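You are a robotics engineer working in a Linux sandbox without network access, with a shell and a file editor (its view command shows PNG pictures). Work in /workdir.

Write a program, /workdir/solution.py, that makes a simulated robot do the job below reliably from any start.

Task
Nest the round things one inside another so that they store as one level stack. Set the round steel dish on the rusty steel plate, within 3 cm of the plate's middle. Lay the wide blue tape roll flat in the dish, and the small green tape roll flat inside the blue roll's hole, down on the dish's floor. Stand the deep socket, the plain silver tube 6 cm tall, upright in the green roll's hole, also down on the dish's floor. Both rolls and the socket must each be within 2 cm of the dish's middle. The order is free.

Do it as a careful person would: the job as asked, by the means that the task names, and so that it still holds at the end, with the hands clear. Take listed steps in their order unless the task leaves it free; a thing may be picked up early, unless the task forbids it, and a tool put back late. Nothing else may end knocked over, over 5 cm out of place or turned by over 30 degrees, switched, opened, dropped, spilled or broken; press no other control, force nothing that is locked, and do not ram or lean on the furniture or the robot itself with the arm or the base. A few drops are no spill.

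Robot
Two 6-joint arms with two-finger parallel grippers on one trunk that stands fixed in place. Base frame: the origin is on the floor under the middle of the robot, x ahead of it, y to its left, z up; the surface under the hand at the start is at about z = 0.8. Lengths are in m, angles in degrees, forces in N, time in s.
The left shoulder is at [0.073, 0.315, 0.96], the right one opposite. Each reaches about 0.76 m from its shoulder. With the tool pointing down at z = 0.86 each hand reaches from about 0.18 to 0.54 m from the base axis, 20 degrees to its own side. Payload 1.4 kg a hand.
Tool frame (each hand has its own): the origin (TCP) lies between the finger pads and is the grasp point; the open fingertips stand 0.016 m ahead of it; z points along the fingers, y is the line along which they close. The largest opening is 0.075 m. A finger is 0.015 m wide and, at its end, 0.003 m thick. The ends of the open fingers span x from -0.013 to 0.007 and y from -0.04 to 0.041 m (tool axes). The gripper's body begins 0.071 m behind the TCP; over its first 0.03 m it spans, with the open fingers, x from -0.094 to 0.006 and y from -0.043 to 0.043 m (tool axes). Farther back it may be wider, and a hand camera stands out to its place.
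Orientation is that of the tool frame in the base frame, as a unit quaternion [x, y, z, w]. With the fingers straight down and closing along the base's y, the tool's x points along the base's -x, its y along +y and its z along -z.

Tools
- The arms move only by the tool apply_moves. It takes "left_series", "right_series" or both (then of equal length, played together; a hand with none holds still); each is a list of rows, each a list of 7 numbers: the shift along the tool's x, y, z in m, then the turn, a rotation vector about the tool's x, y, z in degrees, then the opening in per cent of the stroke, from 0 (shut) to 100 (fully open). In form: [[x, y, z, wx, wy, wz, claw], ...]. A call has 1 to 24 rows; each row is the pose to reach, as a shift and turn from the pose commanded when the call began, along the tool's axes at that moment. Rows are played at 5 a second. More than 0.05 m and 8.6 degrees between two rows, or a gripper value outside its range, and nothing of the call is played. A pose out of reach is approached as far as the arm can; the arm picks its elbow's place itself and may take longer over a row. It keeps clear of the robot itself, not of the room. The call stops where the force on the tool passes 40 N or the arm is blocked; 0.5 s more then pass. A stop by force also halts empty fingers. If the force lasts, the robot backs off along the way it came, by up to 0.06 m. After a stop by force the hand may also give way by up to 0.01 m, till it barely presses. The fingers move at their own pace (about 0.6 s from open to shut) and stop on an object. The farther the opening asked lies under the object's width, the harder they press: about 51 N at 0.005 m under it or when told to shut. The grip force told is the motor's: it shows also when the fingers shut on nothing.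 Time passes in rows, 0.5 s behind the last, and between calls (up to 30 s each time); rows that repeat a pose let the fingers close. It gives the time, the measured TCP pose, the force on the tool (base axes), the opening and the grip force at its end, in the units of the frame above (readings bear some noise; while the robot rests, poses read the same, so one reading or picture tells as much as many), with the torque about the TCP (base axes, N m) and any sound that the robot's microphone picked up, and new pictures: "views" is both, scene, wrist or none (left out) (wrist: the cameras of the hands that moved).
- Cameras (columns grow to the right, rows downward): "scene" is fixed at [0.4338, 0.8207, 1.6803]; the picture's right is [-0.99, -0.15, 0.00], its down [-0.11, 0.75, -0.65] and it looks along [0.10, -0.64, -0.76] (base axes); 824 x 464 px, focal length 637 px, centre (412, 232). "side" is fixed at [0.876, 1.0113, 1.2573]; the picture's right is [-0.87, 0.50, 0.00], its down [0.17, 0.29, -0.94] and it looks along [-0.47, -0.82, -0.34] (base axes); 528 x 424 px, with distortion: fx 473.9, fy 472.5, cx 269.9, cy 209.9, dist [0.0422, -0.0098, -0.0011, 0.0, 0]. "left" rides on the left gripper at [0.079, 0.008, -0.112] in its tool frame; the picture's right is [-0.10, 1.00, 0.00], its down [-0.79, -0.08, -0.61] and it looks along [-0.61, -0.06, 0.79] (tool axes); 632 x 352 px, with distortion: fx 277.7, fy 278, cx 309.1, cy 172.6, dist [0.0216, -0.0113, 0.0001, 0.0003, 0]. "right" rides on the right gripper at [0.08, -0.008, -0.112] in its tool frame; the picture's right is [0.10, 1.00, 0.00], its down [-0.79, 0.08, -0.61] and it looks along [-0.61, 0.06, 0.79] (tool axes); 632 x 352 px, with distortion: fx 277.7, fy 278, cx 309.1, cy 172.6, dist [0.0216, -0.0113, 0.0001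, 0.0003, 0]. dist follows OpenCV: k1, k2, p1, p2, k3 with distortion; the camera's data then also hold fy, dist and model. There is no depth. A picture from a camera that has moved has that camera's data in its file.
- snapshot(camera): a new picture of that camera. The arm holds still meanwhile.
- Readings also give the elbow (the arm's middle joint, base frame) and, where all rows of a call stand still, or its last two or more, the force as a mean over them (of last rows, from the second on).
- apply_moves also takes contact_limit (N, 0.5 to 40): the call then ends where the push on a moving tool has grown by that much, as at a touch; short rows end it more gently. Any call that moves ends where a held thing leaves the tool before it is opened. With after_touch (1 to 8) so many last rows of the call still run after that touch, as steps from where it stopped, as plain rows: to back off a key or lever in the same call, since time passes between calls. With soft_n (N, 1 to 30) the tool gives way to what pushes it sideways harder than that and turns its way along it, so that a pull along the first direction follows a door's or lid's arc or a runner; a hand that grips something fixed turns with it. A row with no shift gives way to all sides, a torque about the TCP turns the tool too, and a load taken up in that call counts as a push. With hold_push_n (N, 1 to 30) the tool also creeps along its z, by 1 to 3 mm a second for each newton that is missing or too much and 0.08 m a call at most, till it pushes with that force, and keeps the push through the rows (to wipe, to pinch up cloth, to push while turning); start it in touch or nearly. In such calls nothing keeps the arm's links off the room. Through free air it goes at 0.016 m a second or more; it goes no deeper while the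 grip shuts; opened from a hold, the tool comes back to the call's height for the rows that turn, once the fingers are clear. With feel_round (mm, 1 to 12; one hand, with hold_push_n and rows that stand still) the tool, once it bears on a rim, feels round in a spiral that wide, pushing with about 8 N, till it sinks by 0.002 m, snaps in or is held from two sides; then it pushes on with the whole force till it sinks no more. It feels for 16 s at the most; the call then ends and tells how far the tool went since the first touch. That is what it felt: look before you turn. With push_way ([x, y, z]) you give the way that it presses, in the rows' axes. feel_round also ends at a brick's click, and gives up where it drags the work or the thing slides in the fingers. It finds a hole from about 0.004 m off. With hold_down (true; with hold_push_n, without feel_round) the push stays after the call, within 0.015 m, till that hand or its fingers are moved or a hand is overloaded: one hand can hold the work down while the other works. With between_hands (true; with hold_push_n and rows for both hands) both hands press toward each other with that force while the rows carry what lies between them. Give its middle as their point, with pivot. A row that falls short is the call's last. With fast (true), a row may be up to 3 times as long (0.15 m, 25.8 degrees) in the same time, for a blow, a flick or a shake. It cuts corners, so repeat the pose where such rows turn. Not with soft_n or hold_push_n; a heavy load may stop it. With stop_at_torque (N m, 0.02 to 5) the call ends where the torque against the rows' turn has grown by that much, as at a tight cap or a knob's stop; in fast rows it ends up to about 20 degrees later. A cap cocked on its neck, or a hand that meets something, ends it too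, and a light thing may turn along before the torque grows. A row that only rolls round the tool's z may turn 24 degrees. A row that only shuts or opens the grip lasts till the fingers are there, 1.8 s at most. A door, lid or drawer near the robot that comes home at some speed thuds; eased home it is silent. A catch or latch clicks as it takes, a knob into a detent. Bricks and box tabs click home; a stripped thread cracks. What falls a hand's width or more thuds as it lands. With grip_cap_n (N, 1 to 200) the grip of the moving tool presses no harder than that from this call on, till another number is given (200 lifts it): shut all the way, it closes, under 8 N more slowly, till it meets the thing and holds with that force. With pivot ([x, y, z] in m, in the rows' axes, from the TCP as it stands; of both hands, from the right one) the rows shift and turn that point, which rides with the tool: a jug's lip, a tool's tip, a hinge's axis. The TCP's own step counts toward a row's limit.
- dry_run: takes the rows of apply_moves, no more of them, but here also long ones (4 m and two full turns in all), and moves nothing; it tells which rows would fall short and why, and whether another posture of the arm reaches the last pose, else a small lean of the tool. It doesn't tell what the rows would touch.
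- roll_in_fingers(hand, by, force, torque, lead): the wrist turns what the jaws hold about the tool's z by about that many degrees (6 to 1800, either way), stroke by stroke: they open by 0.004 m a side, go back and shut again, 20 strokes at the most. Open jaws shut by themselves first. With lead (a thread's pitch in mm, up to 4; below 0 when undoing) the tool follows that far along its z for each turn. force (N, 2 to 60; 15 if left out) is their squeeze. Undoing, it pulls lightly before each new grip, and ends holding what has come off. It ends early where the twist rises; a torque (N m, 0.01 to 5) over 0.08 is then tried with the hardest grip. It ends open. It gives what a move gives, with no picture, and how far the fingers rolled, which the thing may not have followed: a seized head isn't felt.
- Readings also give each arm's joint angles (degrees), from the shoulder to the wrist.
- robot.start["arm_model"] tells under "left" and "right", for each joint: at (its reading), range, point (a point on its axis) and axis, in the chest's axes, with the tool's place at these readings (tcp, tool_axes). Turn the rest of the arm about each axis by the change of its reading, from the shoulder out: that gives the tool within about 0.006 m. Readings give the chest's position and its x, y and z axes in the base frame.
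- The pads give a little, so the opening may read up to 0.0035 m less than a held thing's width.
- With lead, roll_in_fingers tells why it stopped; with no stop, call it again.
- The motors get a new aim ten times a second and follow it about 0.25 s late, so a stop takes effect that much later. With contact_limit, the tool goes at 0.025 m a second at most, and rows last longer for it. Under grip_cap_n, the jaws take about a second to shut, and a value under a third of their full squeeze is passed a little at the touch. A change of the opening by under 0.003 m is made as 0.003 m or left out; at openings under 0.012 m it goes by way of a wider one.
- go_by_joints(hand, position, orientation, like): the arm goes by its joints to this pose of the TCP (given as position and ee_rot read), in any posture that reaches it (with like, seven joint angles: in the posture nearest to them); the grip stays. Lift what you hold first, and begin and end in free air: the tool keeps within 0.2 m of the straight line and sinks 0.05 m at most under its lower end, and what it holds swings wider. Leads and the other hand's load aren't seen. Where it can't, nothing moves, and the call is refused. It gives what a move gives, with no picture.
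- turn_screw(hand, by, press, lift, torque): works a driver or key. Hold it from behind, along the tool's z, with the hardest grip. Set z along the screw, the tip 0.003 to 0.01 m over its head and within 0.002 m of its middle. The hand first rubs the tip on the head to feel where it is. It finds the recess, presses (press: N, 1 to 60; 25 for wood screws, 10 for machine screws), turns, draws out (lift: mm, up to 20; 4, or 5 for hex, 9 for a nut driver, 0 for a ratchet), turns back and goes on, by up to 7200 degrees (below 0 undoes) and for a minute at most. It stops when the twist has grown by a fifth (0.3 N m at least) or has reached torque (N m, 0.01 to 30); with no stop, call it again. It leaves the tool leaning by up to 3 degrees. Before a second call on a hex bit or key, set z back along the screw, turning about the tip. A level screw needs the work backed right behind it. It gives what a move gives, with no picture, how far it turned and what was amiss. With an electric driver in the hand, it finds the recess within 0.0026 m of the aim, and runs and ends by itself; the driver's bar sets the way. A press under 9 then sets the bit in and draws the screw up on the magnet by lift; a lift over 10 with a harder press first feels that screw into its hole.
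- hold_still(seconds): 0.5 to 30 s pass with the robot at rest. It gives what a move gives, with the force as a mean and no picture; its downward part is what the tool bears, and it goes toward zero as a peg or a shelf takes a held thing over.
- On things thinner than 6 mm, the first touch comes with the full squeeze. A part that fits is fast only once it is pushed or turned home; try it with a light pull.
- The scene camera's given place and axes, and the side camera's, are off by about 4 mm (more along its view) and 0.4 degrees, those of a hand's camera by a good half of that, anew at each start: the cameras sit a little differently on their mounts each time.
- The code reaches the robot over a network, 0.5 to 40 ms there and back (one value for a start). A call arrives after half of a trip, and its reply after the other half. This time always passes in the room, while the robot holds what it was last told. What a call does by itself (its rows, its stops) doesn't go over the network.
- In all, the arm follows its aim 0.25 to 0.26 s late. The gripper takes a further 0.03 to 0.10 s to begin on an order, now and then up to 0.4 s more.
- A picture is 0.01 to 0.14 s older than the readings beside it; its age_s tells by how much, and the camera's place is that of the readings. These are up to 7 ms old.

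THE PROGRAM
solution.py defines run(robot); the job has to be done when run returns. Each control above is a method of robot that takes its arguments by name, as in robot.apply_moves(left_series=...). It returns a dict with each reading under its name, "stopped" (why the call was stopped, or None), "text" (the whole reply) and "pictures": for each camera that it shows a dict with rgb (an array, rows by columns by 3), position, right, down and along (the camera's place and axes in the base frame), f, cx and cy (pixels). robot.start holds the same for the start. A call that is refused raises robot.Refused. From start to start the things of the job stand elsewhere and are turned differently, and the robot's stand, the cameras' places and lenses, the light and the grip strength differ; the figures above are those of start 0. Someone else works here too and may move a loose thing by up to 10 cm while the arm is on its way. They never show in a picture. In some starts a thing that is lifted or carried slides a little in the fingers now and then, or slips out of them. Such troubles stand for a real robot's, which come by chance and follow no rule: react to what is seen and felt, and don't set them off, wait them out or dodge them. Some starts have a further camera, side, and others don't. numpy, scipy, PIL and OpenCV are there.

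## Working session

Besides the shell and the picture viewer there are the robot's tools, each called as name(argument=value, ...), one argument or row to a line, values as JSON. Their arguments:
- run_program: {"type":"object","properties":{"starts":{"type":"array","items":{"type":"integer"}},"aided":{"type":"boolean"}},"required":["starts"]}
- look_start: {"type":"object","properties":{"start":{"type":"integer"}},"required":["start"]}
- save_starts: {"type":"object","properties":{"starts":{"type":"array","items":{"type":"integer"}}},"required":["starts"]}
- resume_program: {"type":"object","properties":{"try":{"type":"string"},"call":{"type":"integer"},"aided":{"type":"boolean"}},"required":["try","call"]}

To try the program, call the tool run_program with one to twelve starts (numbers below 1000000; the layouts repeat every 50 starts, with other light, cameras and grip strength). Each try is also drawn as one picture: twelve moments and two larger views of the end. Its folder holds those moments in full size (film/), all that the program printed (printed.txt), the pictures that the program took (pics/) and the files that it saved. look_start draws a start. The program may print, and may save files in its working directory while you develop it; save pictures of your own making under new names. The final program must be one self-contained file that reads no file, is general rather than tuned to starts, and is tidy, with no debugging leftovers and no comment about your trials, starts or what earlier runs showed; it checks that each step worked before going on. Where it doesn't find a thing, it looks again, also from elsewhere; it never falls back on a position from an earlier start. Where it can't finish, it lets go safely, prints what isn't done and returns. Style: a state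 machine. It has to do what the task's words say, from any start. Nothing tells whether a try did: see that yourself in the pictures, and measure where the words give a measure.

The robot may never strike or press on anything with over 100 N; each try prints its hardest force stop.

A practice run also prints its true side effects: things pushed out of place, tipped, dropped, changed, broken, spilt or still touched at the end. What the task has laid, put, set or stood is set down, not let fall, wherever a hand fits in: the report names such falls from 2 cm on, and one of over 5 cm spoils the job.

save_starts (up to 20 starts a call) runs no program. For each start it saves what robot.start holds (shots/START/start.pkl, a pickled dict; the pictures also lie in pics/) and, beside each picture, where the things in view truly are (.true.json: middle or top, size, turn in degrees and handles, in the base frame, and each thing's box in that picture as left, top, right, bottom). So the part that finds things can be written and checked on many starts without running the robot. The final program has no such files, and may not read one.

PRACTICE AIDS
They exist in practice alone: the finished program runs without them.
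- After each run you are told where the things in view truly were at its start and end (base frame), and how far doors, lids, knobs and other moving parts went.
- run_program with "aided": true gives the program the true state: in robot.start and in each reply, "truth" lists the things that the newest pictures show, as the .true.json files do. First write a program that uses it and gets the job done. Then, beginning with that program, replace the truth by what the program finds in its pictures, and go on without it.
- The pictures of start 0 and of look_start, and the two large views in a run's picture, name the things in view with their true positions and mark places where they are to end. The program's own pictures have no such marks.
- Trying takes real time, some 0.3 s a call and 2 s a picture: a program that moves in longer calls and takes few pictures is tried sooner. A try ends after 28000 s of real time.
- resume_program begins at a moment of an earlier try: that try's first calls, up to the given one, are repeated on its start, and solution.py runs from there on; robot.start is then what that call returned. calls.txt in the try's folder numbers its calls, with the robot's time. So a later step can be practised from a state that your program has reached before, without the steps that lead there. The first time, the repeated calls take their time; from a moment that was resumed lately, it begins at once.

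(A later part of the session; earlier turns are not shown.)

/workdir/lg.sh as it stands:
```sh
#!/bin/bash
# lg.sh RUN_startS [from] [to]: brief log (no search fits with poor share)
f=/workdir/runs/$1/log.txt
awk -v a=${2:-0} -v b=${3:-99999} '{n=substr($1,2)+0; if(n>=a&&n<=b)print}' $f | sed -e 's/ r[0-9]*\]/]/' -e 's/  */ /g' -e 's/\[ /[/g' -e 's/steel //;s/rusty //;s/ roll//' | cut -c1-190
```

```bash
cd /workdir && ./lg.sh 030_start429 274 300 | cut -c1-170 | head -70; ./lg.sh 030_start429 0 45 | grep -E "calib|finger" | cut -c1-200
```

```text
[274 t555] hand socket [274] at [366.4 400.8 843.7] slope 0.6 share 0.74 shown 0.57 moved [1.9 1.9 3.1] TRUE err [-0.5 2.5 0.7] 1
[274 t555] wide socket [274] at [366.3 400.8 843.8] slope 0.6 share 0.75 shown 0.57 moved [1.8 1.9 9.2] TRUE err [-0.6 2.5 0.8] 1
[274 t555] == PLACE socket
[276 t565] travel left [345.9 -14.1 918. ] tilt 15 dq [0. 0.1 0.1 -0.2 0.2 0.2]
[276 t565] settled [345.8 -14.3 919.5] err [0.1 0.2 -1.5 0.2 -0. 0.2]
[277 t565] hand socket [277] at [348. -17.6 869.1] slope 1.2 share 0.74 shown 0.59 moved [-3. 0.7 -2.9] TRUE err [-4.3 1.3 8.1] 2
[277 t565] wide socket [277] at [349.5 -19.3 865.8] slope 0.2 share 0.89 shown 0.63 moved [-1.6 -1. -0.2] TRUE err [-3.4 -0.4 4.8] 2
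[277 t565] fit dish [277] at [349.2 -17.5 811.7] slope 0.1 share 0.89 shown 0.55 moved [1.3 -3.7 -0.3] TRUE err [0.2 -2.5 -0.3] 0
[277 t565] seat green [277] at [350.5 -22.7 825.9] slope 0.2 share 0.64 shown 0.59 moved [-1.8 -0.3 0.2] TRUE err [-1.5 -3.7 0.4] 0
[277 t565] seat blue [277] at [350.8 -21.8 825.9] slope 0.3 share 0.45 shown 0.76 moved [-0.9 0.7 0.2] TRUE err [-1.2 -2.9 0.4] 0
[277 t565] fit plate [277] at [347.9 -11.7 800. ] slope 0.0 share 0.00 shown 0.00 moved [0. 0. 0.] TRUE err [0.9 2.3 0. ] 0
[278 t566] settled [348.4 -16.9 907.9] err [-1.5 0.6 -1.4 0.1 0.2 0.1]
[279 t566] hand socket [279] at [350.9 -21.8 854.3] slope 0.2 share 0.92 shown 0.60 moved [0.3 -0.2 -0. ] TRUE err [-3. -0.9 5.3] 2
[279 t566] fit dish [279] at [349.2 -17.4 811.9] slope 0.1 share 0.91 shown 0.55 moved [-0. 0.1 -0.1] TRUE err [0.2 -2.4 -0.1] 0
[279 t566] seat green [279] at [350.6 -22.5 826. ] slope 0.2 share 0.63 shown 0.61 moved [-1.7 -0.3 0.2] TRUE err [-1.4 -3.6 0.5] 0
[279 t566] seat blue [279] at [350.7 -21.7 826.1] slope 0.3 share 0.50 shown 0.72 moved [-1. 0.7 0.3] TRUE err [-1.4 -2.8 0.6] 0
[279 t566] fit plate [279] at [347.9 -11.7 800. ] slope 0.0 share 0.00 shown 0.00 moved [0. 0. 0.] TRUE err [0.9 2.3 0. ] 0
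[280 t568] == SEEK socket
[281 t571] travel left [237. -1.4 965.2] tilt 15 dq [-0.1 0.2 -0.5 0.4 0. -0.1]
[282 t571] fit dish [282] at [349.1 -16.9 811.4] slope 0.1 share 0.84 shown 0.76 moved [-0.1 0.5 -0.6] TRUE err [0.1 -1.9 -0.6] 0
[282 t571] == PLACE socket
[283 t574] travel left [349.9 -17.5 921.9] tilt 15 dq [0. 0.3 -0.4 -0.2 0.2 -0.1]
[283 t574] settled [348. -16.1 922.6] err [1.8 -1.4 -0.7 -0. -0.3 -0. ]
[284 t574] hand socket [284] at [354.1 -22.3 869.7] slope 0.3 share 0.83 shown 0.61 moved [-0.2 0.9 0. ] TRUE err [-2. 1.6 4.7] 2
[284 t574] fit dish [284] at [350.8 -16. 811.5] slope 0.3 share 0.91 shown 0.52 moved [1.7 1. -0.5] TRUE err [1.8 -1. -0.5] 0
[284 t574] seat green [284] at [352.1 -20.9 825.7] slope 0.4 share 0.66 shown 0.62 moved [-1.8 -0.1 0.2] TRUE err [0. -1.9 0.2] 0
[284 t574] seat blue [284] at [352.5 -20.2 825.7] slope 0.5 share 0.51 shown 0.75 moved [-0.9 0.8 0.2] TRUE err [0.4 -1.2 0.2] 0
[284 t574] fit plate [284] at [347.9 -11.7 800. ] slope 0.0 share 0.00 shown 0.00 moved [0. 0. 0.] TRUE err [0.9 2.3 0. ] 0
[285 t575] settled [349.8 -15.7 907.7] err [-0.3 0.1 0. 0.1 0.1 -0. ]
[286 t575] hand socket [286] at [353.6 -21.1 855.4] slope 0.2 share 0.92 shown 0.62 moved [0.1 -0.4 -0.1] TRUE err [-1.4 1.1 5.4] 1
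[286 t575] fit dish [286] at [350.9 -16.2 812.3] slope 0.1 share 0.88 shown 0.55 moved [0.1 -0.3 0.3] TRUE err [1.9 -1.3 0.3] 0
[286 t575] seat green [286] at [352.4 -21.2 826.5] slope 0.2 share 0.61 shown 0.61 moved [-1.7 -0.1 0.2] TRUE err [0.3 -2.2 1. ] 0
[286 t575] seat blue [286] at [352.5 -20.4 826.6] slope 0.3 share 0.48 shown 0.72 moved [-1. 0.9 0.2] TRUE err [0.4 -1.4 1.1] 0
[286 t575] fit plate [286] at [347.9 -11.7 800. ] slope 0.0 share 0.00 shown 0.00 moved [0. 0. 0.] TRUE err [0.9 2.3 0. ] 0
[291 t581] settled [349.9 -15.8 903.6] err [0.9 0.6 1.3 -0.1 -0.1 0. ]
[294 t586] hand socket [294] at [356. -22.8 847.9] slope 1.9 share 0.92 shown 0.62 moved [0.1 -0. 0.2] TRUE err [-2.7 -0. 2.9] 1
[294 t586] !! place: the socket does not go down level
[294 t586] == RECOVER socket
[295 t588] grip 0.0 width 0.0227
[296 t588] hand socket [296] at [356.4 -23.2 847.9] slope 2.0 share 0.91 shown 0.60 moved [-0.1 -0.1 -0.1] TRUE err [-2.3 0.6 2.9] 2
[297 t590] settled [351.2 -16.5 944.9] err [3.3 -1.6 -7.8 0.3 0.2 0.1]
[298 t590] == PLACE socket
[299 t596] travel left [456.3 251.3 894.2] tilt 14 dq [-0. 0.2 0.3 0.1 -0.2 -0.1]
[299 t596] settled [458.8 251.5 897.2] err [-2.5 -0.3 -3. -0.1 0.7 -0.2]
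[300 t596] hand socket [300] at [462.3 250.7 841.3] slope 1.1 share 0.63 shown 0.60 moved [0.1 1.1 -0.6] TRUE err [-0.1 0.8 0.3] 1
[300 t596] wide socket [300] at [457.2 251. 843.8] slope 2.8 share 0.63 shown 0.60 moved [-5. 1.4 7.9] TRUE err [-4.4 1.3 2.8] 1
```

```bash
cd /workdir && cat src/e_scene.py
```

```text
# ---------------------------------------------------------------- what stands where

ORDER = (DISH, GREEN, BLUE, SOCKET)
NEST = {DISH: PLATE, GREEN: DISH, BLUE: GREEN, SOCKET: GREEN}
LEEWAY = {DISH: 0.017, GREEN: 0.01, BLUE: 0.011, SOCKET: 0.009}    # from where each belongs
SHELF = TABLE + 0.164    # what the things in the box stand on
PARKED = np.array([-30, -18, 120, 58, 90, 0.0])
OTHER_HAND = Round("other hand", 0.14, 0.0, 0.4)


class Scene:
    """The furniture and the things of the job, as last measured."""

    def __init__(self, arms, carton):
        self.arms = arms
        self.furniture, self.poses = {}, {}
        self.riders = {}         # the dish's contents in its frame, while its own pose is unknown
        self.unpacked = False    # whether the socket has left the box
        self.furnish(carton)

    def furnish(self, carton):
        self.furniture.update({CARTON: carton, PLANK: shift(-0.005, 0.85, 0) @ shift(carton[:3, 3])})

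    @property
    def edge(self):
        """The x of the bench's edge on the robot's side."""
        return self.furniture[CARTON][0, 3] - CARTON.length / 2 - 0.293

    def standing(self, *without):
        loads = [entry for arm in self.arms for entry in arm.held()]
        return [entry for entry in [*self.furniture.items(), *self.poses.items(), *loads] if entry[0] not in without]

    def obstacles(self, arm, *without):
        other, = (candidate for candidate in self.arms if candidate is not arm)
        return [(BENCH, shift(self.edge - 0.012 + BENCH.length / 2, 0, 0)), (STAND, shift(-0.04, 0, 0)),
                (CLUTTER, self.furniture[CARTON] @ shift((CARTON.length - CLUTTER.length) / 2, 0, 0)),
                (OTHER_HAND, shift(*other.frames(PARKED)[4][:2, 3], 0.9)),
                *self.standing(*without, *(shape for shape, _ in arm.held()))]

    def room(self, points, *without):
        return np.min([shape.distance(carry(inverse(pose), points)) for shape, pose in self.standing(*without)], 0)

    def top(self, shape):
        return carry(self.poses[shape], shape.height * UP)

    def boxed(self, pose):
        return CARTON.distance(carry(inverse(self.furniture[CARTON]), pose[:3, 3])) < 0

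    def free_spots(self, shape):
        """Places on the bench with room round a thing, each with the cost of being near others or the edge."""
        x, y = np.meshgrid(self.edge + shape.outer + np.arange(0.04, 0.3, 0.025), np.arange(-0.3, 0.46, 0.05))
        spots = np.c_[x.ravel(), y.ravel(), np.full(x.size, TABLE)]
        room = self.room(spots + 0.02 * UP, shape) - shape.outer
        costs = 0.1 / (spots[:, 0] - self.edge) + 0.1 / np.maximum(room, 0.01)
        return zip(shift(spots[room > 0.045]), costs[room > 0.045])

    # ---- the stack

    def contents(self):
        return [shape for shape in ORDER[1:] if {shape, DISH} <= self.poses.keys()
                and apart(self.poses[shape], self.poses[DISH]) < DISH.floor_radius]

    def on_floor(self, point):
        """The pose of a thing that stands on the dish's floor under a point."""
        dish = self.poses[DISH]
        return dish @ shift(*carry(inverse(dish), point)[:2], DISH.floor)

    def seat(self, shape):
        """Where a thing belongs. The dish has to clear what is beside the plate, the blue roll the dish's wall."""
        nest = self.poses[NEST[shape]]
        if shape is DISH:
            rings = [circle(radius, PLATE.height, "", 12).points for radius in (0, 0.005, 0.01, 0.015, 0.02)]
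            spots = nest[:3, 3] + np.vstack(rings)
            room = self.room(spots + 0.01 * UP, PLATE, DISH, *self.contents())
            return shift(spots[np.minimum(room, DISH.outer + 0.008).argmax()])
        middle = 0.7 * nest[:3, 3] + 0.3 * self.poses[DISH][:3, 3] if shape is BLUE else nest[:3, 3]
        return shift(self.on_floor(middle)[:3, 3])

    def in_nest(self, shape):
        """Whether a thing lies level, all the way down and near where it belongs."""
        if not {shape, DISH, NEST[shape]} <= self.poses.keys():
            return False
        pose, seat = self.poses[shape], self.seat(shape)
        base, limit = (PLATE, 0.028) if shape is DISH else (DISH, 0.02)
        covered = set(self.contents()) & set(ORDER[ORDER.index(shape) + 1:])
        return (apart(pose, seat) < LEEWAY[shape] * (1.6 if covered else 1) and apart(pose, self.poses[base]) < limit
                and slope(pose) < 5 and abs(pose[2, 3] - seat[2, 3]) < 0.008)

    # ---- measuring

    def forget(self, shape):
        for other in self.contents() if shape is DISH else ():
            self.riders[other] = inverse(self.poses[DISH]) @ self.poses.pop(other)
        self.poses.pop(shape, None)
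        self.riders.pop(shape, None)

    def put(self, shape, pose):
        """Notes the pose of a thing. What is in the dish goes with it."""
        self.forget(shape)
        self.poses[shape] = pose = raised(pose, max(0.0, TABLE - pose[2, 3]))
        while shape is DISH and self.riders:
            other, lie = self.riders.popitem()
            self.poses[other] = pose @ lie

    def rested(self, shape):
        """The pose of a thing, levelled and at the nearest height at which it can rest."""
        pose = self.poses[shape]
        if shape in self.contents():
            return self.on_floor(pose[:3, 3])
        base = min((TABLE, TABLE + PLATE.height, SHELF), key=lambda height: abs(height - pose[2, 3]))
        return shift(*pose[:2, 3], base) @ turn("z", np.degrees(np.arctan2(pose[1, 0], pose[0, 0])))

    def measure_stack(self, view):
        """Measures the dish, its contents and the plate anew. Returns what the view bears out and what it denies."""
        seen, missed = set(), set()
        for shape in (DISH, *self.contents(), PLATE):
            if shape in self.poses:
                if DISH in seen and shape is not PLATE:
                    found = fit(shape, self.on_floor(self.poses[shape][:3, 3]), [view], self.standing(shape), SEATED)
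                else:
                    found = fit_resting(shape, self.rested(shape), view, self.standing(shape))
                if found.share > 0.72 and found.shown > 0.18:
                    self.put(shape, found.pose)
                    seen.add(shape)
                elif found.share < 0.5 and found.shown > 0.15:
                    missed.add(shape)
        return seen, missed

    def haunts(self, shape):
        """Where a thing may rest: the height, and the middle and half size of the area."""
        yield TABLE, np.array([self.edge + 0.3, 0.05]), np.array([0.33, 0.55])
        if shape is SOCKET and not self.unpacked:
            yield SHELF, self.furniture[CARTON][:2, 3] - [0.09, 0], np.array([0.09, 0.15])
        if shape is not PLATE and PLATE in self.poses:
            yield TABLE + PLATE.height, self.poses[PLATE][:2, 3], np.array([0.09, 0.09])
        if shape in ORDER[1:] and DISH in self.poses:
            yield self.poses[DISH][2, 3] + DISH.floor, self.poses[DISH][:2, 3], np.array([0.06, 0.06])

    def areas(self, shape, near):
        """The heights at which a thing may rest, each with the area to search: all of it, or that near a point."""
        reach = 0.13 if shape is SOCKET else 0.2
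        for base, middle, half in self.haunts(shape):
            low, high = middle - half, middle + half
            if near is not None:
                low, high = np.maximum(low, near[:2] - reach), np.minimum(high, near[:2] + reach)
            if (low < high).all():
                yield base, np.c_[low - shape.reach, high + shape.reach]

    def verify(self, shape, guess, view, score=0.0):
        """The fit of a thing near a guess, if it is good. From close by, the socket mirrors the bench under it."""
        found = fit_resting(shape, guess, view, self.standing(shape))
        mirroring = shape is SOCKET and guess[2, 3] < TABLE + 0.006 and np.linalg.norm(view.eye - guess[:3, 3]) < 0.4
        least = 0.75 if not mirroring else 0.45 if score > 0.65 else 0.62
        return found if found.share > least and found.shown > {PLATE: 0.18, SOCKET: 0.5}.get(shape, 0.25) else None

    def search(self, shape, view, near=None):
        """The best match for a level thing in a view."""
        best, merit = None, 0
        for base, area in self.areas(shape, near):
            for score, guess in propose(shape, view, area, base, self.standing(shape)):
                possible = base == SHELF or self.room(guess[:3, 3] + 0.01 * UP, PLATE, *ORDER) > 0
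                found = possible and self.verify(shape, guess, view, score)
                if found and score * found.share ** 2 > merit:
                    best, merit = found, score * found.share ** 2
        return best

    def search_under_dish(self, view):
        """The best match for the plate under the dish, which hides its rust."""
        guesses = shift(*self.poses[DISH][:2, 3], TABLE) @ turn("z", np.arange(0, 180, 10))
        fits = filter(None, (self.verify(PLATE, guess, view) for guess in guesses))
        return max(fits, key=lambda found: found.share ** 3 * found.shown, default=None)

    def spot_fallen(self, view, near=None):
        """Searches a view for the socket on its side and keeps its way round; tells whether it is found."""
        for area in [area for base, area in self.areas(SOCKET, near) if base == TABLE and self.unpacked]:
            for pose in propose_fallen(view, area, self.standing(SOCKET)):
                axis = carry(pose, np.linspace(0.1, 0.9, 5)[:, None] * SOCKET.height * UP)
                if self.room(axis - 0.006 * UP, SOCKET).min() > 0.004 and axis[2, 0] > self.edge:
                    turned = pose[:3, 2] @ self.poses.get(SOCKET, pose)[:3, 2] < 0
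                    self.put(SOCKET, pose @ END_OVER_END if turned else pose)
                    return True
        return False

    def spot(self, shape, views):
        """Searches views for a thing of which no pose is known; tells whether it is found."""
        for view in views:
            found = shape not in self.poses and self.search(shape, view)
            if found:
                self.put(shape, found.pose)
            elif shape is SOCKET and shape not in self.poses:
                self.spot_fallen(view)
        return shape in self.poses

    def sight(self, shape, view, near):
        """Measures a thing where it was, or else near a point; tells whether it is there."""
        lying = shape is SOCKET and shape in self.poses and fallen(self.poses[shape])
        if lying and self.spot_fallen(view, near):
            return True
        found = shape in self.poses and not lying and self.verify(shape, self.rested(shape), view)
        found = found or self.search(shape, view, near)
        if not found and shape is PLATE and DISH in self.poses and self.poses[DISH][2, 3] > TABLE + 0.006:
            found = self.search_under_dish(view)
        if not found and shape in self.poses and shape in ORDER[:3]:
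            askew = fit_widely(shape, self.poses[shape], view, self.standing(shape), LOOSE)
            found = askew.share > 0.8 and askew.shown > 0.4 and askew
        if found:
            self.put(shape, found.pose)
        return bool(found) or (shape is SOCKET and not lying and self.spot_fallen(view, near))

    def outlooks(self, arm, middle):
        """Postures from which to see one stretch of the bench from many sides, each moved as little as will free it."""
        changes = np.array(grid((-1, 0, 1), (-2, -1, 0, 1, 2), (-1, 0, 1), (-1, 0, 1), (0, 1)))
        for wanted in ((0.15, 0.14, 0, 10), (0.15, 0.06, -40, 0), (0.17, 0.06, -35, 30), (0.18, 0.02, 0, 35),
                       (0.17, 0, 35, 30), (0.15, 0, 40, 0), (0.15, -0.04, 0, 0), (0.15, -0.14, 0, 15)):
            x, y, swing, tilt, distance = (changes.T * [0.03, 0.05, 18, 12, 0.04] + [*wanted, 0.25]).T
            points = np.stack(np.broadcast_arrays(self.edge + x, middle - arm.sign * y, TABLE))
            joints = arm.joints_for(viewpoints(points.T, aimed(arm.heading(points) - arm.sign * swing, tilt), distance))
            clear = np.isfinite(arm.strain(joints)) & (arm.clearance(joints, self.obstacles(arm), STROKE) > 0.03)
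            if clear.any():
                yield joints[clear][([1, 0.8, 2, 1.5, 1.2] @ changes ** 2)[clear].argmin()]

    def lookouts(self, arm, point, size):
        """Postures for a look at a point, the best first and each well apart from those before."""
        if arm.load:
            lie = arm.load[1]
            orientations = turn("z", np.arange(0, 360, 10)) @ inverse(lie) @ shift(lie[:3, 3])
            aside = np.copysign(0.09, lie[1, 3])
        else:
            swing, tilt, roll = grid(np.arange(-45, 46, 15), np.arange(0, 81, 10), (-90, -45, 0, 45, 90))
            orientations, aside = aimed(arm.heading(point) + swing, tilt, roll), 0.0
        which, distance = grid(np.arange(len(orientations)), 0.17 + size + np.array([0, 0.04, 0.1]))
        tools = viewpoints(point, orientations[which], distance) @ shift(0, aside, 0)
        joints, eyes = arm.joints_for(tools), carry(tools, [CAMERA])[:, 0]
        slant = np.degrees(np.arccos(unit(eyes - point)[:, 2]))
        costs = arm.strain(joints) + (np.maximum(slant - 25, 0) / 20) ** 2 + 12 * distance
        taken = []
        for k in np.argsort(costs)[:np.isfinite(costs).sum()]:
            if all(np.linalg.norm(eyes[k] - eye) > 0.08 for eye in taken) and not any(
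                    shape.hides(carry(inverse(pose), [point]), carry(inverse(pose), eyes[k]), 0.003)[0]
                    for shape, pose in self.furniture.items()
            ) and arm.clearance(joints[k], self.obstacles(arm), STROKE) > 0.025:
                taken.append(eyes[k])
                yield joints[k]
```

```bash
cd /workdir && cat src/b_vision.py
```

```text
# ---------------------------------------------------------------- pictures

class View:
    """A picture, its camera and the pixels that the hand leaves free."""

    def __init__(self, picture, correction=np.eye(4)):
        self.picture = picture
        pose = shift(picture["position"])
        pose[:3, :3] = Rotation.from_matrix(np.c_[picture["right"], picture["down"], picture["along"]]).as_matrix()
        self.pose = correction @ pose
        self.rgb = cv2.GaussianBlur(picture["rgb"].astype(np.float32), (0, 0), 0.7)
        self.free = np.zeros(self.rgb.shape[:2], np.float32)
        self.free[3:-3, 3:-3] = 1
        self.channels = {}

    @property
    def eye(self):
        return self.pose[:3, 3]

    def project(self, points):
        local = (points - self.eye) @ self.pose[:3, :3]
        x, y = np.moveaxis(np.clip(local[..., :2] / np.maximum(local[..., 2:], 1e-4), -1.6, 1.6), -1, 0)
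        k1, k2, p1, p2, k3 = self.picture.get("dist", np.zeros(5))
        r2 = np.minimum(x * x + y * y, 2.5)
        gain = 1 + r2 * (k1 + r2 * (k2 + r2 * k3))
        x, y = x * gain + 2 * p1 * x * y + p2 * (r2 + 2 * x * x), y * gain + 2 * p2 * x * y + p1 * (r2 + 2 * y * y)
        f, fy = self.picture["f"], self.picture.get("fy", self.picture["f"])
        pixels = np.stack([f * x + self.picture["cx"], fy * y + self.picture["cy"]], -1)
        return np.where(local[..., 2:] > 0.01, pixels, -100.0)

    def mask_hand(self, tool, width):
        parts = [np.array([[0.007, y, z] for y in (-0.08, 0.08) for z in (-0.06, -0.1)])]
        for side in (-1, 1):
            outer, inner = Fingers(width).edges(side)
            parts += [np.vstack([outer[k:k + 2], inner[k:k + 2]]) for k in range(4)]
            parts.append(np.vstack([outer[4], inner[3], outer[4] - 0.015 * UP, [-0.09, side * width / 2, -0.06]]))
        hand = np.zeros(self.free.shape, np.uint8)
        for part in parts:
            cv2.fillConvexPoly(hand, cv2.convexHull(self.project(carry(tool, part)).astype(np.int32)), 1)
        self.free[cv2.dilate(hand, np.ones((9, 9), np.uint8)) > 0] = 0

    def channel(self, name):
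        if name not in self.channels:
            r, g, b = np.moveaxis(self.rgb, -1, 0)
            total = r + g + b + 40
            self.channels[name] = {
                "blue": lambda: (b - r) / 60,
                "green": lambda: (g - r) / 30,
                "warm": lambda: (r - b) / total,
                "dim": lambda: -0.5 * np.log(total),
                "dark": lambda: -3 * total / cv2.GaussianBlur(total, (0, 0), 6),
                "any": lambda: np.dstack([-self.channel("dark") / 1.5, 8 * self.channel("warm")]),
                "is blue": lambda: np.clip(10 * (b - np.maximum(r, g)) / total - 0.4, 0, 1),
                "is green": lambda: np.clip(12 * (g - np.maximum(r, b)) / total - 0.1, 0, 1),
                "is red": lambda: np.clip(6 * (r - 2 * g + b) / total - 0.9, 0, 1),
                "is rust": lambda: np.clip(14 * (r - 2 * g + b) / total - 0.7, 0, 1),
                "is grey": lambda: np.clip(1 - 5 * np.abs(self.channel("warm")), 0, 1),
            }[name]()
        return self.channels[name]

    def sample(self, image, pixels):
        grid = pixels.astype(np.float32).reshape(len(pixels), -1, 2)
        values = cv2.remap(image, grid, None, cv2.INTER_LINEAR)
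        return values.reshape(pixels.shape[:-1] + image.shape[2:])

    def sees(self, points, solids, grow=0.002):
        if not len(points):
            return np.zeros(0, bool)
        visible = self.sample(self.free, self.project(points)) > 0.99
        for shape, pose in solids:
            back = inverse(pose)
            visible &= ~shape.hides(carry(back, points), carry(back, self.eye), grow)
        return visible


class Plan:
    """A view redrawn as seen from straight above, for things at one height."""

    def __init__(self, view, area, z, step, solids):
        (x0, x1), (y0, y1) = area
        x, y = np.meshgrid(np.arange(x0, x1, step), np.arange(y0, y1, step))
        self.view, self.step = view, step
        self.points = np.dstack([x, y, np.full_like(x, z)])
        self.pixels = view.project(self.points)
        self.seen = (view.sees(self.points, solids) & (view.eye[2] > z + 0.02)).astype(np.float32)

    def image(self, channel):
        return self.view.sample(self.view.channel(channel), self.pixels)

    def offsets(self, reach, heading=0):
        """A stencil's coordinates, along and across a heading."""
        ticks = self.step * np.arange(-int(reach / self.step), int(reach / self.step) + 1)
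        return np.tensordot(turn("z", -heading)[:2, :2], np.meshgrid(ticks, ticks), 1)

    def mean(self, image, stencil, least=0.35):
        """The mean under the stencil at each place; low where too little of it is seen."""
        def total(values):
            return cv2.filter2D(values.astype(np.float32), -1, kernel, borderType=cv2.BORDER_CONSTANT)
        kernel = (stencil / np.abs(stencil).sum()).astype(np.float32)
        summed = total(image * self.seen)
        kernel = np.abs(kernel)
        return summed / np.maximum(total(self.seen), least)

    def ring(self, channel, inner, outer):
        radius = np.hypot(*self.offsets(outer))
        return self.mean(self.image(channel), (radius >= inner) & (radius <= outer))

    def edge(self, normals, stencil):
        """How well edges with these normals (as angles) lie under the stencil."""
        image = cv2.GaussianBlur(self.image("any"), (0, 0), 1)
        gx, gy = (cv2.Sobel(image, -1, *order, scale=0.125) for order in ((1, 0), (0, 1)))
        power = (gx * gx + gy * gy).sum(-1) + 0.01
        straight, slanted = (gx * gx - gy * gy).sum(-1) / power, 2 * (gx * gy).sum(-1) / power
        parts = ((straight, stencil * np.cos(2 * normals)), (slanted, stencil * np.sin(2 * normals)))
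        return sum(self.mean(image, part, 0.6) * np.abs(part).sum() for image, part in parts) / stencil.sum()

    def round_edge(self, radius):
        x, y = self.offsets(radius + 2 * self.step)
        return self.edge(np.arctan2(y, x), np.abs(np.hypot(x, y) - radius) < self.step)

    def oblong(self, length, width, heading):
        """Stencils of an oblong: its inside, its border, the border's normals and its surroundings."""
        u, v = np.abs(self.offsets(np.hypot(length, width) / 2 + 0.015, heading))
        gap = np.maximum(u - length / 2, v - width / 2)
        normals = np.radians(heading + 90 * (v - width / 2 > u - length / 2))
        return gap < 0, np.abs(gap) < self.step, normals, (gap > 0.003) & (gap < 0.015)

    def oblongs(self, length, width, image):
        """How well an oblong with more of the image than round it fits at each place, and at what heading."""
        scores = []
        for heading in range(0, 180, 6):
            inside, border, normals, around = self.oblong(length, width, heading)
            scores.append(self.edge(normals, border) + self.mean(image, inside, 0.01) - self.mean(image, around, 0.01))
        return np.max(scores, 0), 6 * np.argmax(scores, 0)

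    def peaks(self, score, least, count=2):
        score = score.copy()
        for _ in range(count):
            index = np.unravel_index(score.argmax(), score.shape)
            if score[index] < least:
                return
            yield float(score[index]), index
            score[np.linalg.norm(self.points - self.points[index], axis=-1) < 0.03] = -1


# ---------------------------------------------------------------- fitting outlines

SLIDING = np.diag([0.03, 0.03, 0, 0, 0, 10])
RESTING = np.diag([0.03, 0.03, 0.002, 0.8, 0.8, 10])
SEATED = np.diag([0.004, 0.004, 0.0007, 0.5, 0.5, 5])
LOOSE = np.diag([0.008, 0.008, 0.008, 10, 10, 5])


@dataclass
class Fit:
    pose: np.ndarray
    share: float    # of the visible outline that lies on edges of the picture
    shown: float    # of the outline that is visible
    strayed: float  # from the guess, in units of the spread


def find_edges(view, pixels, normals, channel, span):
    """The offset along each normal to the best edge, and whether there is one."""
    steps = np.arange(-span - 1, span + 1.1, 0.5)
    across = normals[:, ::-1] * [1, -1]
    spots = pixels[:, None] + steps[:, None] * normals[:, None]
    profile = sum(view.sample(view.channel(channel), spots + k * across[:, None]) for k in (-1.2, 0, 1.2)) / 3
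    drop = profile[:, :-2] - profile[:, 2:]
    strength = np.linalg.norm(drop, axis=-1) if drop.ndim == 3 else drop
    left, middle, right = strength[:, :-2], strength[:, 1:-1], strength[:, 2:]
    valid = (middle >= left) & (middle > right) & (middle > 0.1)
    valid &= view.sample(view.free, spots[:, 2:-2]) > 0.99
    if channel in ("blue", "green"):
        valid &= view.sample(view.channel("is " + channel), spots[:, 2:-2] - 2 * normals[:, None]) > 0.01
    merit = valid * np.sqrt(np.abs(middle)) * np.exp(-0.5 * (steps[2:-2] / (0.8 * span)) ** 2)
    best = np.arange(len(pixels)), merit.argmax(1)
    fine = 0.25 * (right - left)[best] / np.maximum((2 * middle - left - right)[best], 1e-6)
    return steps[2:-2][best[1]] + np.clip(fine, -0.25, 0.25), valid[best]


def refine(slopes, offsets, state, scales):
    """The change of a state (in units of its spread) that best explains offsets with outliers among them."""
    change = np.zeros(len(state))
    for scale in scales:
        weight = 0.5 / (1 + ((offsets - slopes @ change) / scale) ** 2) ** 2
        change = np.linalg.solve(slopes.T @ (slopes * weight[:, None]) + np.eye(len(state)),
                                 slopes.T @ (weight * offsets) - state)
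    return change


def fit(shape, guess, views, solids, spread, spans=(12, 8, 5, 3, 3, 2), about=None, start=np.zeros(6)):
    """Moves a shape from the guess, by about spread at most, till its outline matches the views."""
    middle = carry(guess, [0, 0, shape.height / 2]) if about is None else about
    state, share, shown = start.copy(), 0.0, 0.0
    for span in spans:
        pose = nudge(spread @ state, middle) @ guess
        probes = np.array([nudge(spread @ (state + delta), middle) @ guess for delta in 1e-3 * np.eye(6)])
        slopes, offsets, matched, visible, total = [np.zeros((0, 6))], [np.zeros(0)], 0, 0, 0
        for view, edge in [(view, edge) for view in views for edge in shape.outline(carry(inverse(pose), view.eye))]:
            points = carry(pose, edge.points)
            keep = view.sees(points, solids) & view.sees(points, [(shape, pose)], -0.001)
            visible, total = visible + edge.weight * keep.sum(), total + edge.weight * len(keep)
            if keep.any():
                local = edge.points[keep]
                pixels, ahead, outside = (view.project(carry(pose, local + 1e-4 * way))
                                          for way in (0, edge.along[keep], edge.outward[keep]))
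                normals = unit(ahead - pixels)[:, ::-1] * [1, -1]
                normals *= np.where(((outside - pixels) * normals).sum(1) < 0, -1, 1)[:, None]
                offset, found = find_edges(view, pixels, normals, edge.channel, span)
                moved = ((view.project(carry(probes, local)) - pixels) * normals).sum(-1)
                slopes.append(1e3 * moved.T[found])
                offsets.append(offset[found])
                matched += edge.weight * (np.abs(offset[found]) < 1.3).sum()
        slopes, offsets = np.vstack(slopes), np.concatenate(offsets)
        share, shown = matched / max(visible, 16), visible / total
        state += refine(slopes, offsets, state, span * np.array([0.7, 0.5, 0.35, 0.35]))
    return Fit(nudge(spread @ state, middle) @ guess, share, shown, np.abs(state).max())


def fit_resting(shape, guess, view, solids):
    """Slides a shape onto its outline, and only then lets it rise or lean a little."""
    slid = fit(shape, guess, [view], solids, SLIDING, (12, 8, 5))
    return fit(shape, slid.pose, [view], solids, RESTING, (3, 3, 2))


def fit_widely(shape, guess, view, solids, spread, about=None):
    """The best of fits that begin all round the guess and end within three times the spread of it."""
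    best = Fit(guess, 0.0, 0.0, 0.0)
    for start in [np.zeros(6), *np.random.default_rng(0).normal(size=(14, 6))]:
        if best.share < 0.85:
            found = fit(shape, guess, [view], solids, spread, (16, 12, 9, 7, 5, 3, 3, 2), about, start)
            best = max(best, found, key=lambda entry: (entry.strayed < 3) * entry.share * entry.shown ** 0.3)
    return best


# ---------------------------------------------------------------- searching

def propose(shape, view, area, base, solids):
    """Likely poses, with their scores, of a shape that rests level at the height base."""
    step = 0.001 if shape is SOCKET else 0.002
    plan = Plan(view, area, base + shape.height, step, solids)
    if not plan.seen.any():
        return []
    headings = np.zeros(plan.seen.shape)
    if shape is PLATE:
        score, headings = plan.oblongs(PLATE.length, PLATE.width, plan.image("dim") + plan.image("is grey"))
        score *= np.minimum(3 * plan.ring("is rust", 0, 0.04), 1)
    elif shape is DISH:
        grey = plan.ring("is grey", 0, 0.068) - plan.ring("is grey", 0.078, 0.092)
        score = plan.round_edge(DISH.outer - 0.001) + grey
    elif shape is SOCKET:
        score = (plan.round_edge(SOCKET.outer) + plan.round_edge(SOCKET.inner)) * plan.ring("is grey", 0, 0.012)
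    else:
        colour = "is " + shape.colour
        score = plan.ring(colour, shape.core, shape.outer) - plan.ring(colour, 0, shape.inner)
    return [(value, shift(*plan.points[index][:2], base) @ turn("z", headings[index]))
            for value, index in plan.peaks(score, 0.3)]


def propose_fallen(view, area, solids):
    """Likely poses, either way round, of the socket lying on the bench: grey, with wood on all four sides."""
    plan = Plan(view, area, TABLE + 1.75 * SOCKET.outer, 0.002, solids)
    if not plan.seen.any():
        return []
    wood = plan.image("warm") / np.median(plan.image("warm")[plan.seen > 0])
    inside = [(along, 0, 0.009, 0.007) for along in (-0.019, 0, 0.019)]
    around = [(0, 0.018, 0.028, 0.006), (0, -0.018, 0.028, 0.006), (0.039, 0, 0.007, 0.012), (-0.039, 0, 0.007, 0.012)]
    scores = []
    for heading in range(0, 180, 5):
        u, v = plan.offsets(0.05, heading)
        means = [[plan.mean(np.clip(image, 0, 1), (np.abs(u - along) < length) & (np.abs(v - across) < width), least)
                  for along, across, length, width in patches]
                 for image, patches, least in ((1 - np.abs(wood), inside, 0.7), (wood, around, 0.3))]
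        scores.append(sum(np.min(part, 0) + np.mean(part, 0) for part in means) / 2 - 1)
    return [shift(*plan.points[index][:2], TABLE + SOCKET.outer) @ turn("z", 5 * np.argmax(scores, 0)[index]) @ TOPPLE
            for _, index in plan.peaks(np.max(scores, 0), 0.28, 3)]


def facing(pose, eye):
    """How squarely the socket's top end faces an eye, from -1 to 1."""
    return unit(carry(inverse(pose), eye) - SOCKET.height / 2 * UP)[2]


def shows_bore(view, pose):
    """Whether there is a dark disc about the top end of the fallen socket. Its closed end mirrors the bench."""
    disc = np.vstack([circle(radius, SOCKET.height, "", 12).points for radius in (0.002, 0.005, 0.007)])
    discs = carry(pose @ shift(0, 0, np.arange(-0.016, 0.005, 0.002)), disc)
    wood = circle(0.05, TABLE, "", 48).points + discs.mean((0, 1)) * LEVEL
    discs, wood = (view.sample(view.rgb, view.project(points)).sum(-1) for points in (discs, wood))
    return np.percentile(discs, 30, axis=1).min() < 0.34 * np.median(wood)


def find_carton(views, pail):
    """The rough pose of the cardboard box: a light rim round a dark inside, ahead and clear of the pail."""
    area = (0.3, 1.3), (-0.6, 0.5)
    plans = [Plan(view, area, TABLE + CARTON.height, 0.003, [(PAIL, pail)]) for view in views]
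    places = plans[0].points
    possible = (np.linalg.norm(places[..., :2] - np.mean(area, 1), axis=-1) < 0.22) \
        & (CARTON.distance(pail[:3, 3] - places * LEVEL - TABLE * UP) > 0.12)
    best = 0.0, None
    for heading in range(-12, 13, 3):
        score = 0
        for plan in plans:
            _, rim, normals, _ = plan.oblong(CARTON.length - 0.006, CARTON.width - 0.006, heading)
            _, within, _, _ = plan.oblong(CARTON.length - 0.03, CARTON.width - 0.03, heading)
            lit = 2 * plan.image("dim") + plan.image("is grey")
            size = (len(rim) - len(within)) // 2
            contrast = np.pad(within, size) / within.sum() - rim / rim.sum()
            score = score + plan.edge(normals, rim) + plan.mean(lit - np.median(lit[plan.seen > 0]), contrast, 0.6)
        for value, index in plans[0].peaks(score * possible, best[0], 1):
            best = value, shift(*places[index][:2], TABLE) @ turn("z", heading)
    if best[1] is None:
        raise Setback("the cardboard box is not to be seen")
    return best[1]


def measure_carton(guess, views, solids):
    """The pose of the box that close views bear out. It is sought along the bench, far beyond the guess."""
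    starts = shift(*grid((0, -0.06), np.linspace(-0.24, 0.24, 17)), 0) @ guess
    fits = (fit(CARTON, start, views, solids, SLIDING, (20, 16, 12, 8, 5, 3)) for start in starts)
    found = max(fits, key=lambda entry: entry.share)
    if found.share < 0.64 and apart(found.pose, guess) > 0.04:
        raise Setback("the cardboard box is not where it seemed to be")
    return found.pose


def find_pail(views, solids):
    """The pose of the red pail, from red just inside its silhouette and none just outside."""
    x, y = np.meshgrid(np.arange(0.4, 1.0, 0.008), np.arange(-0.8, 0.8, 0.008))
    feet = np.c_[x.ravel(), y.ravel(), np.full(x.size, TABLE)]
    for shape, pose in solids:
        feet = feet[shape.distance(carry(inverse(pose), feet)) > 0.12]
    score = np.zeros(len(feet))
    for view in views:
        toward = (view.eye - feet) * LEVEL
        heading = np.arctan2(toward[:, 1], toward[:, 0])
        flank = np.arccos(np.minimum(0.135 / np.linalg.norm(toward, axis=1), 1))
        for height, part in [(0, part) for part in np.linspace(-0.8, 0.8, 13)] + list(itertools.product(
                np.linspace(0.02, 0.34, 9), (-1, 1))):
            radial = np.c_[np.cos(heading + part * flank), np.sin(heading + part * flank), 0 * flank]
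            for gap in (0.008, 0.02):
                inside, outside = (feet + height * UP + (0.125 + 0.06 * height + way) * radial for way in (-gap, gap))
                red = [view.sample(view.channel("is red"), view.project(points)) for points in (inside, outside)]
                score += view.sees(inside, solids) * view.sees(outside, solids) * (red[0] - red[1])
    return shift(feet[score.argmax()])


# ---------------------------------------------------------------- the grain of the bench

def grain(view, solids):
    """Marks in the wood: their places on the bench, as this view has them, and their descriptors."""
    x, y, _ = view.eye + view.pose[:3, 2] * min(0.3, (view.eye[2] - TABLE) / max(0.1, -view.pose[2, 2]))
    plan = Plan(view, ((x - 0.3, x + 0.25), (y - 0.3, y + 0.3)), TABLE, 0.0008, [])
    image = cv2.createCLAHE(3, (8, 8)).apply(view.sample(view.picture["rgb"][..., 1].copy(), plan.pixels))
    sift = cv2.SIFT_create(2500, contrastThreshold=0.01, edgeThreshold=15)
    marks = list({mark.pt: mark for mark in sift.detect(image, plan.seen.astype(np.uint8))}.values())
    for mark in marks:
        mark.angle = 0    # all plans lie the same way round
    marks, descriptors = sift.compute(image, marks)
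    if len(marks) < 12:
        return np.zeros((0, 3)), None
    places = plan.points[0, 0] + plan.step * np.array([(*mark.pt, 0) for mark in marks])
    clear = view.sees(places, solids, 0.02)
    return places[clear], descriptors[clear]


def match(first, second):
    """The places that two views give to a sample of the marks that both show."""
    (here, words), (there, others) = first, second
    if min(len(here), len(there)) >= 12:
        near = (cdist(here, there) < 0.05).astype(np.uint8)
        ranks = [rank for rank in cv2.BFMatcher().knnMatch(words, others, 2, near) if len(rank) == 2]
        pairs = np.array([(here[best.queryIdx], there[best.trainIdx])
                          for best, rival in ranks if best.distance < 0.8 * rival.distance])
        if len(pairs) >= 12:
            _, agree = cv2.findHomography(pairs[:, 0, :2].copy(), pairs[:, 1, :2].copy(), cv2.RANSAC, 0.0012)
            if agree is not None and agree.sum() >= 12:
                return np.random.default_rng(0).permutation(pairs[agree[:, 0] > 0])[:16]
    return np.zeros((0, 2, 3))
```

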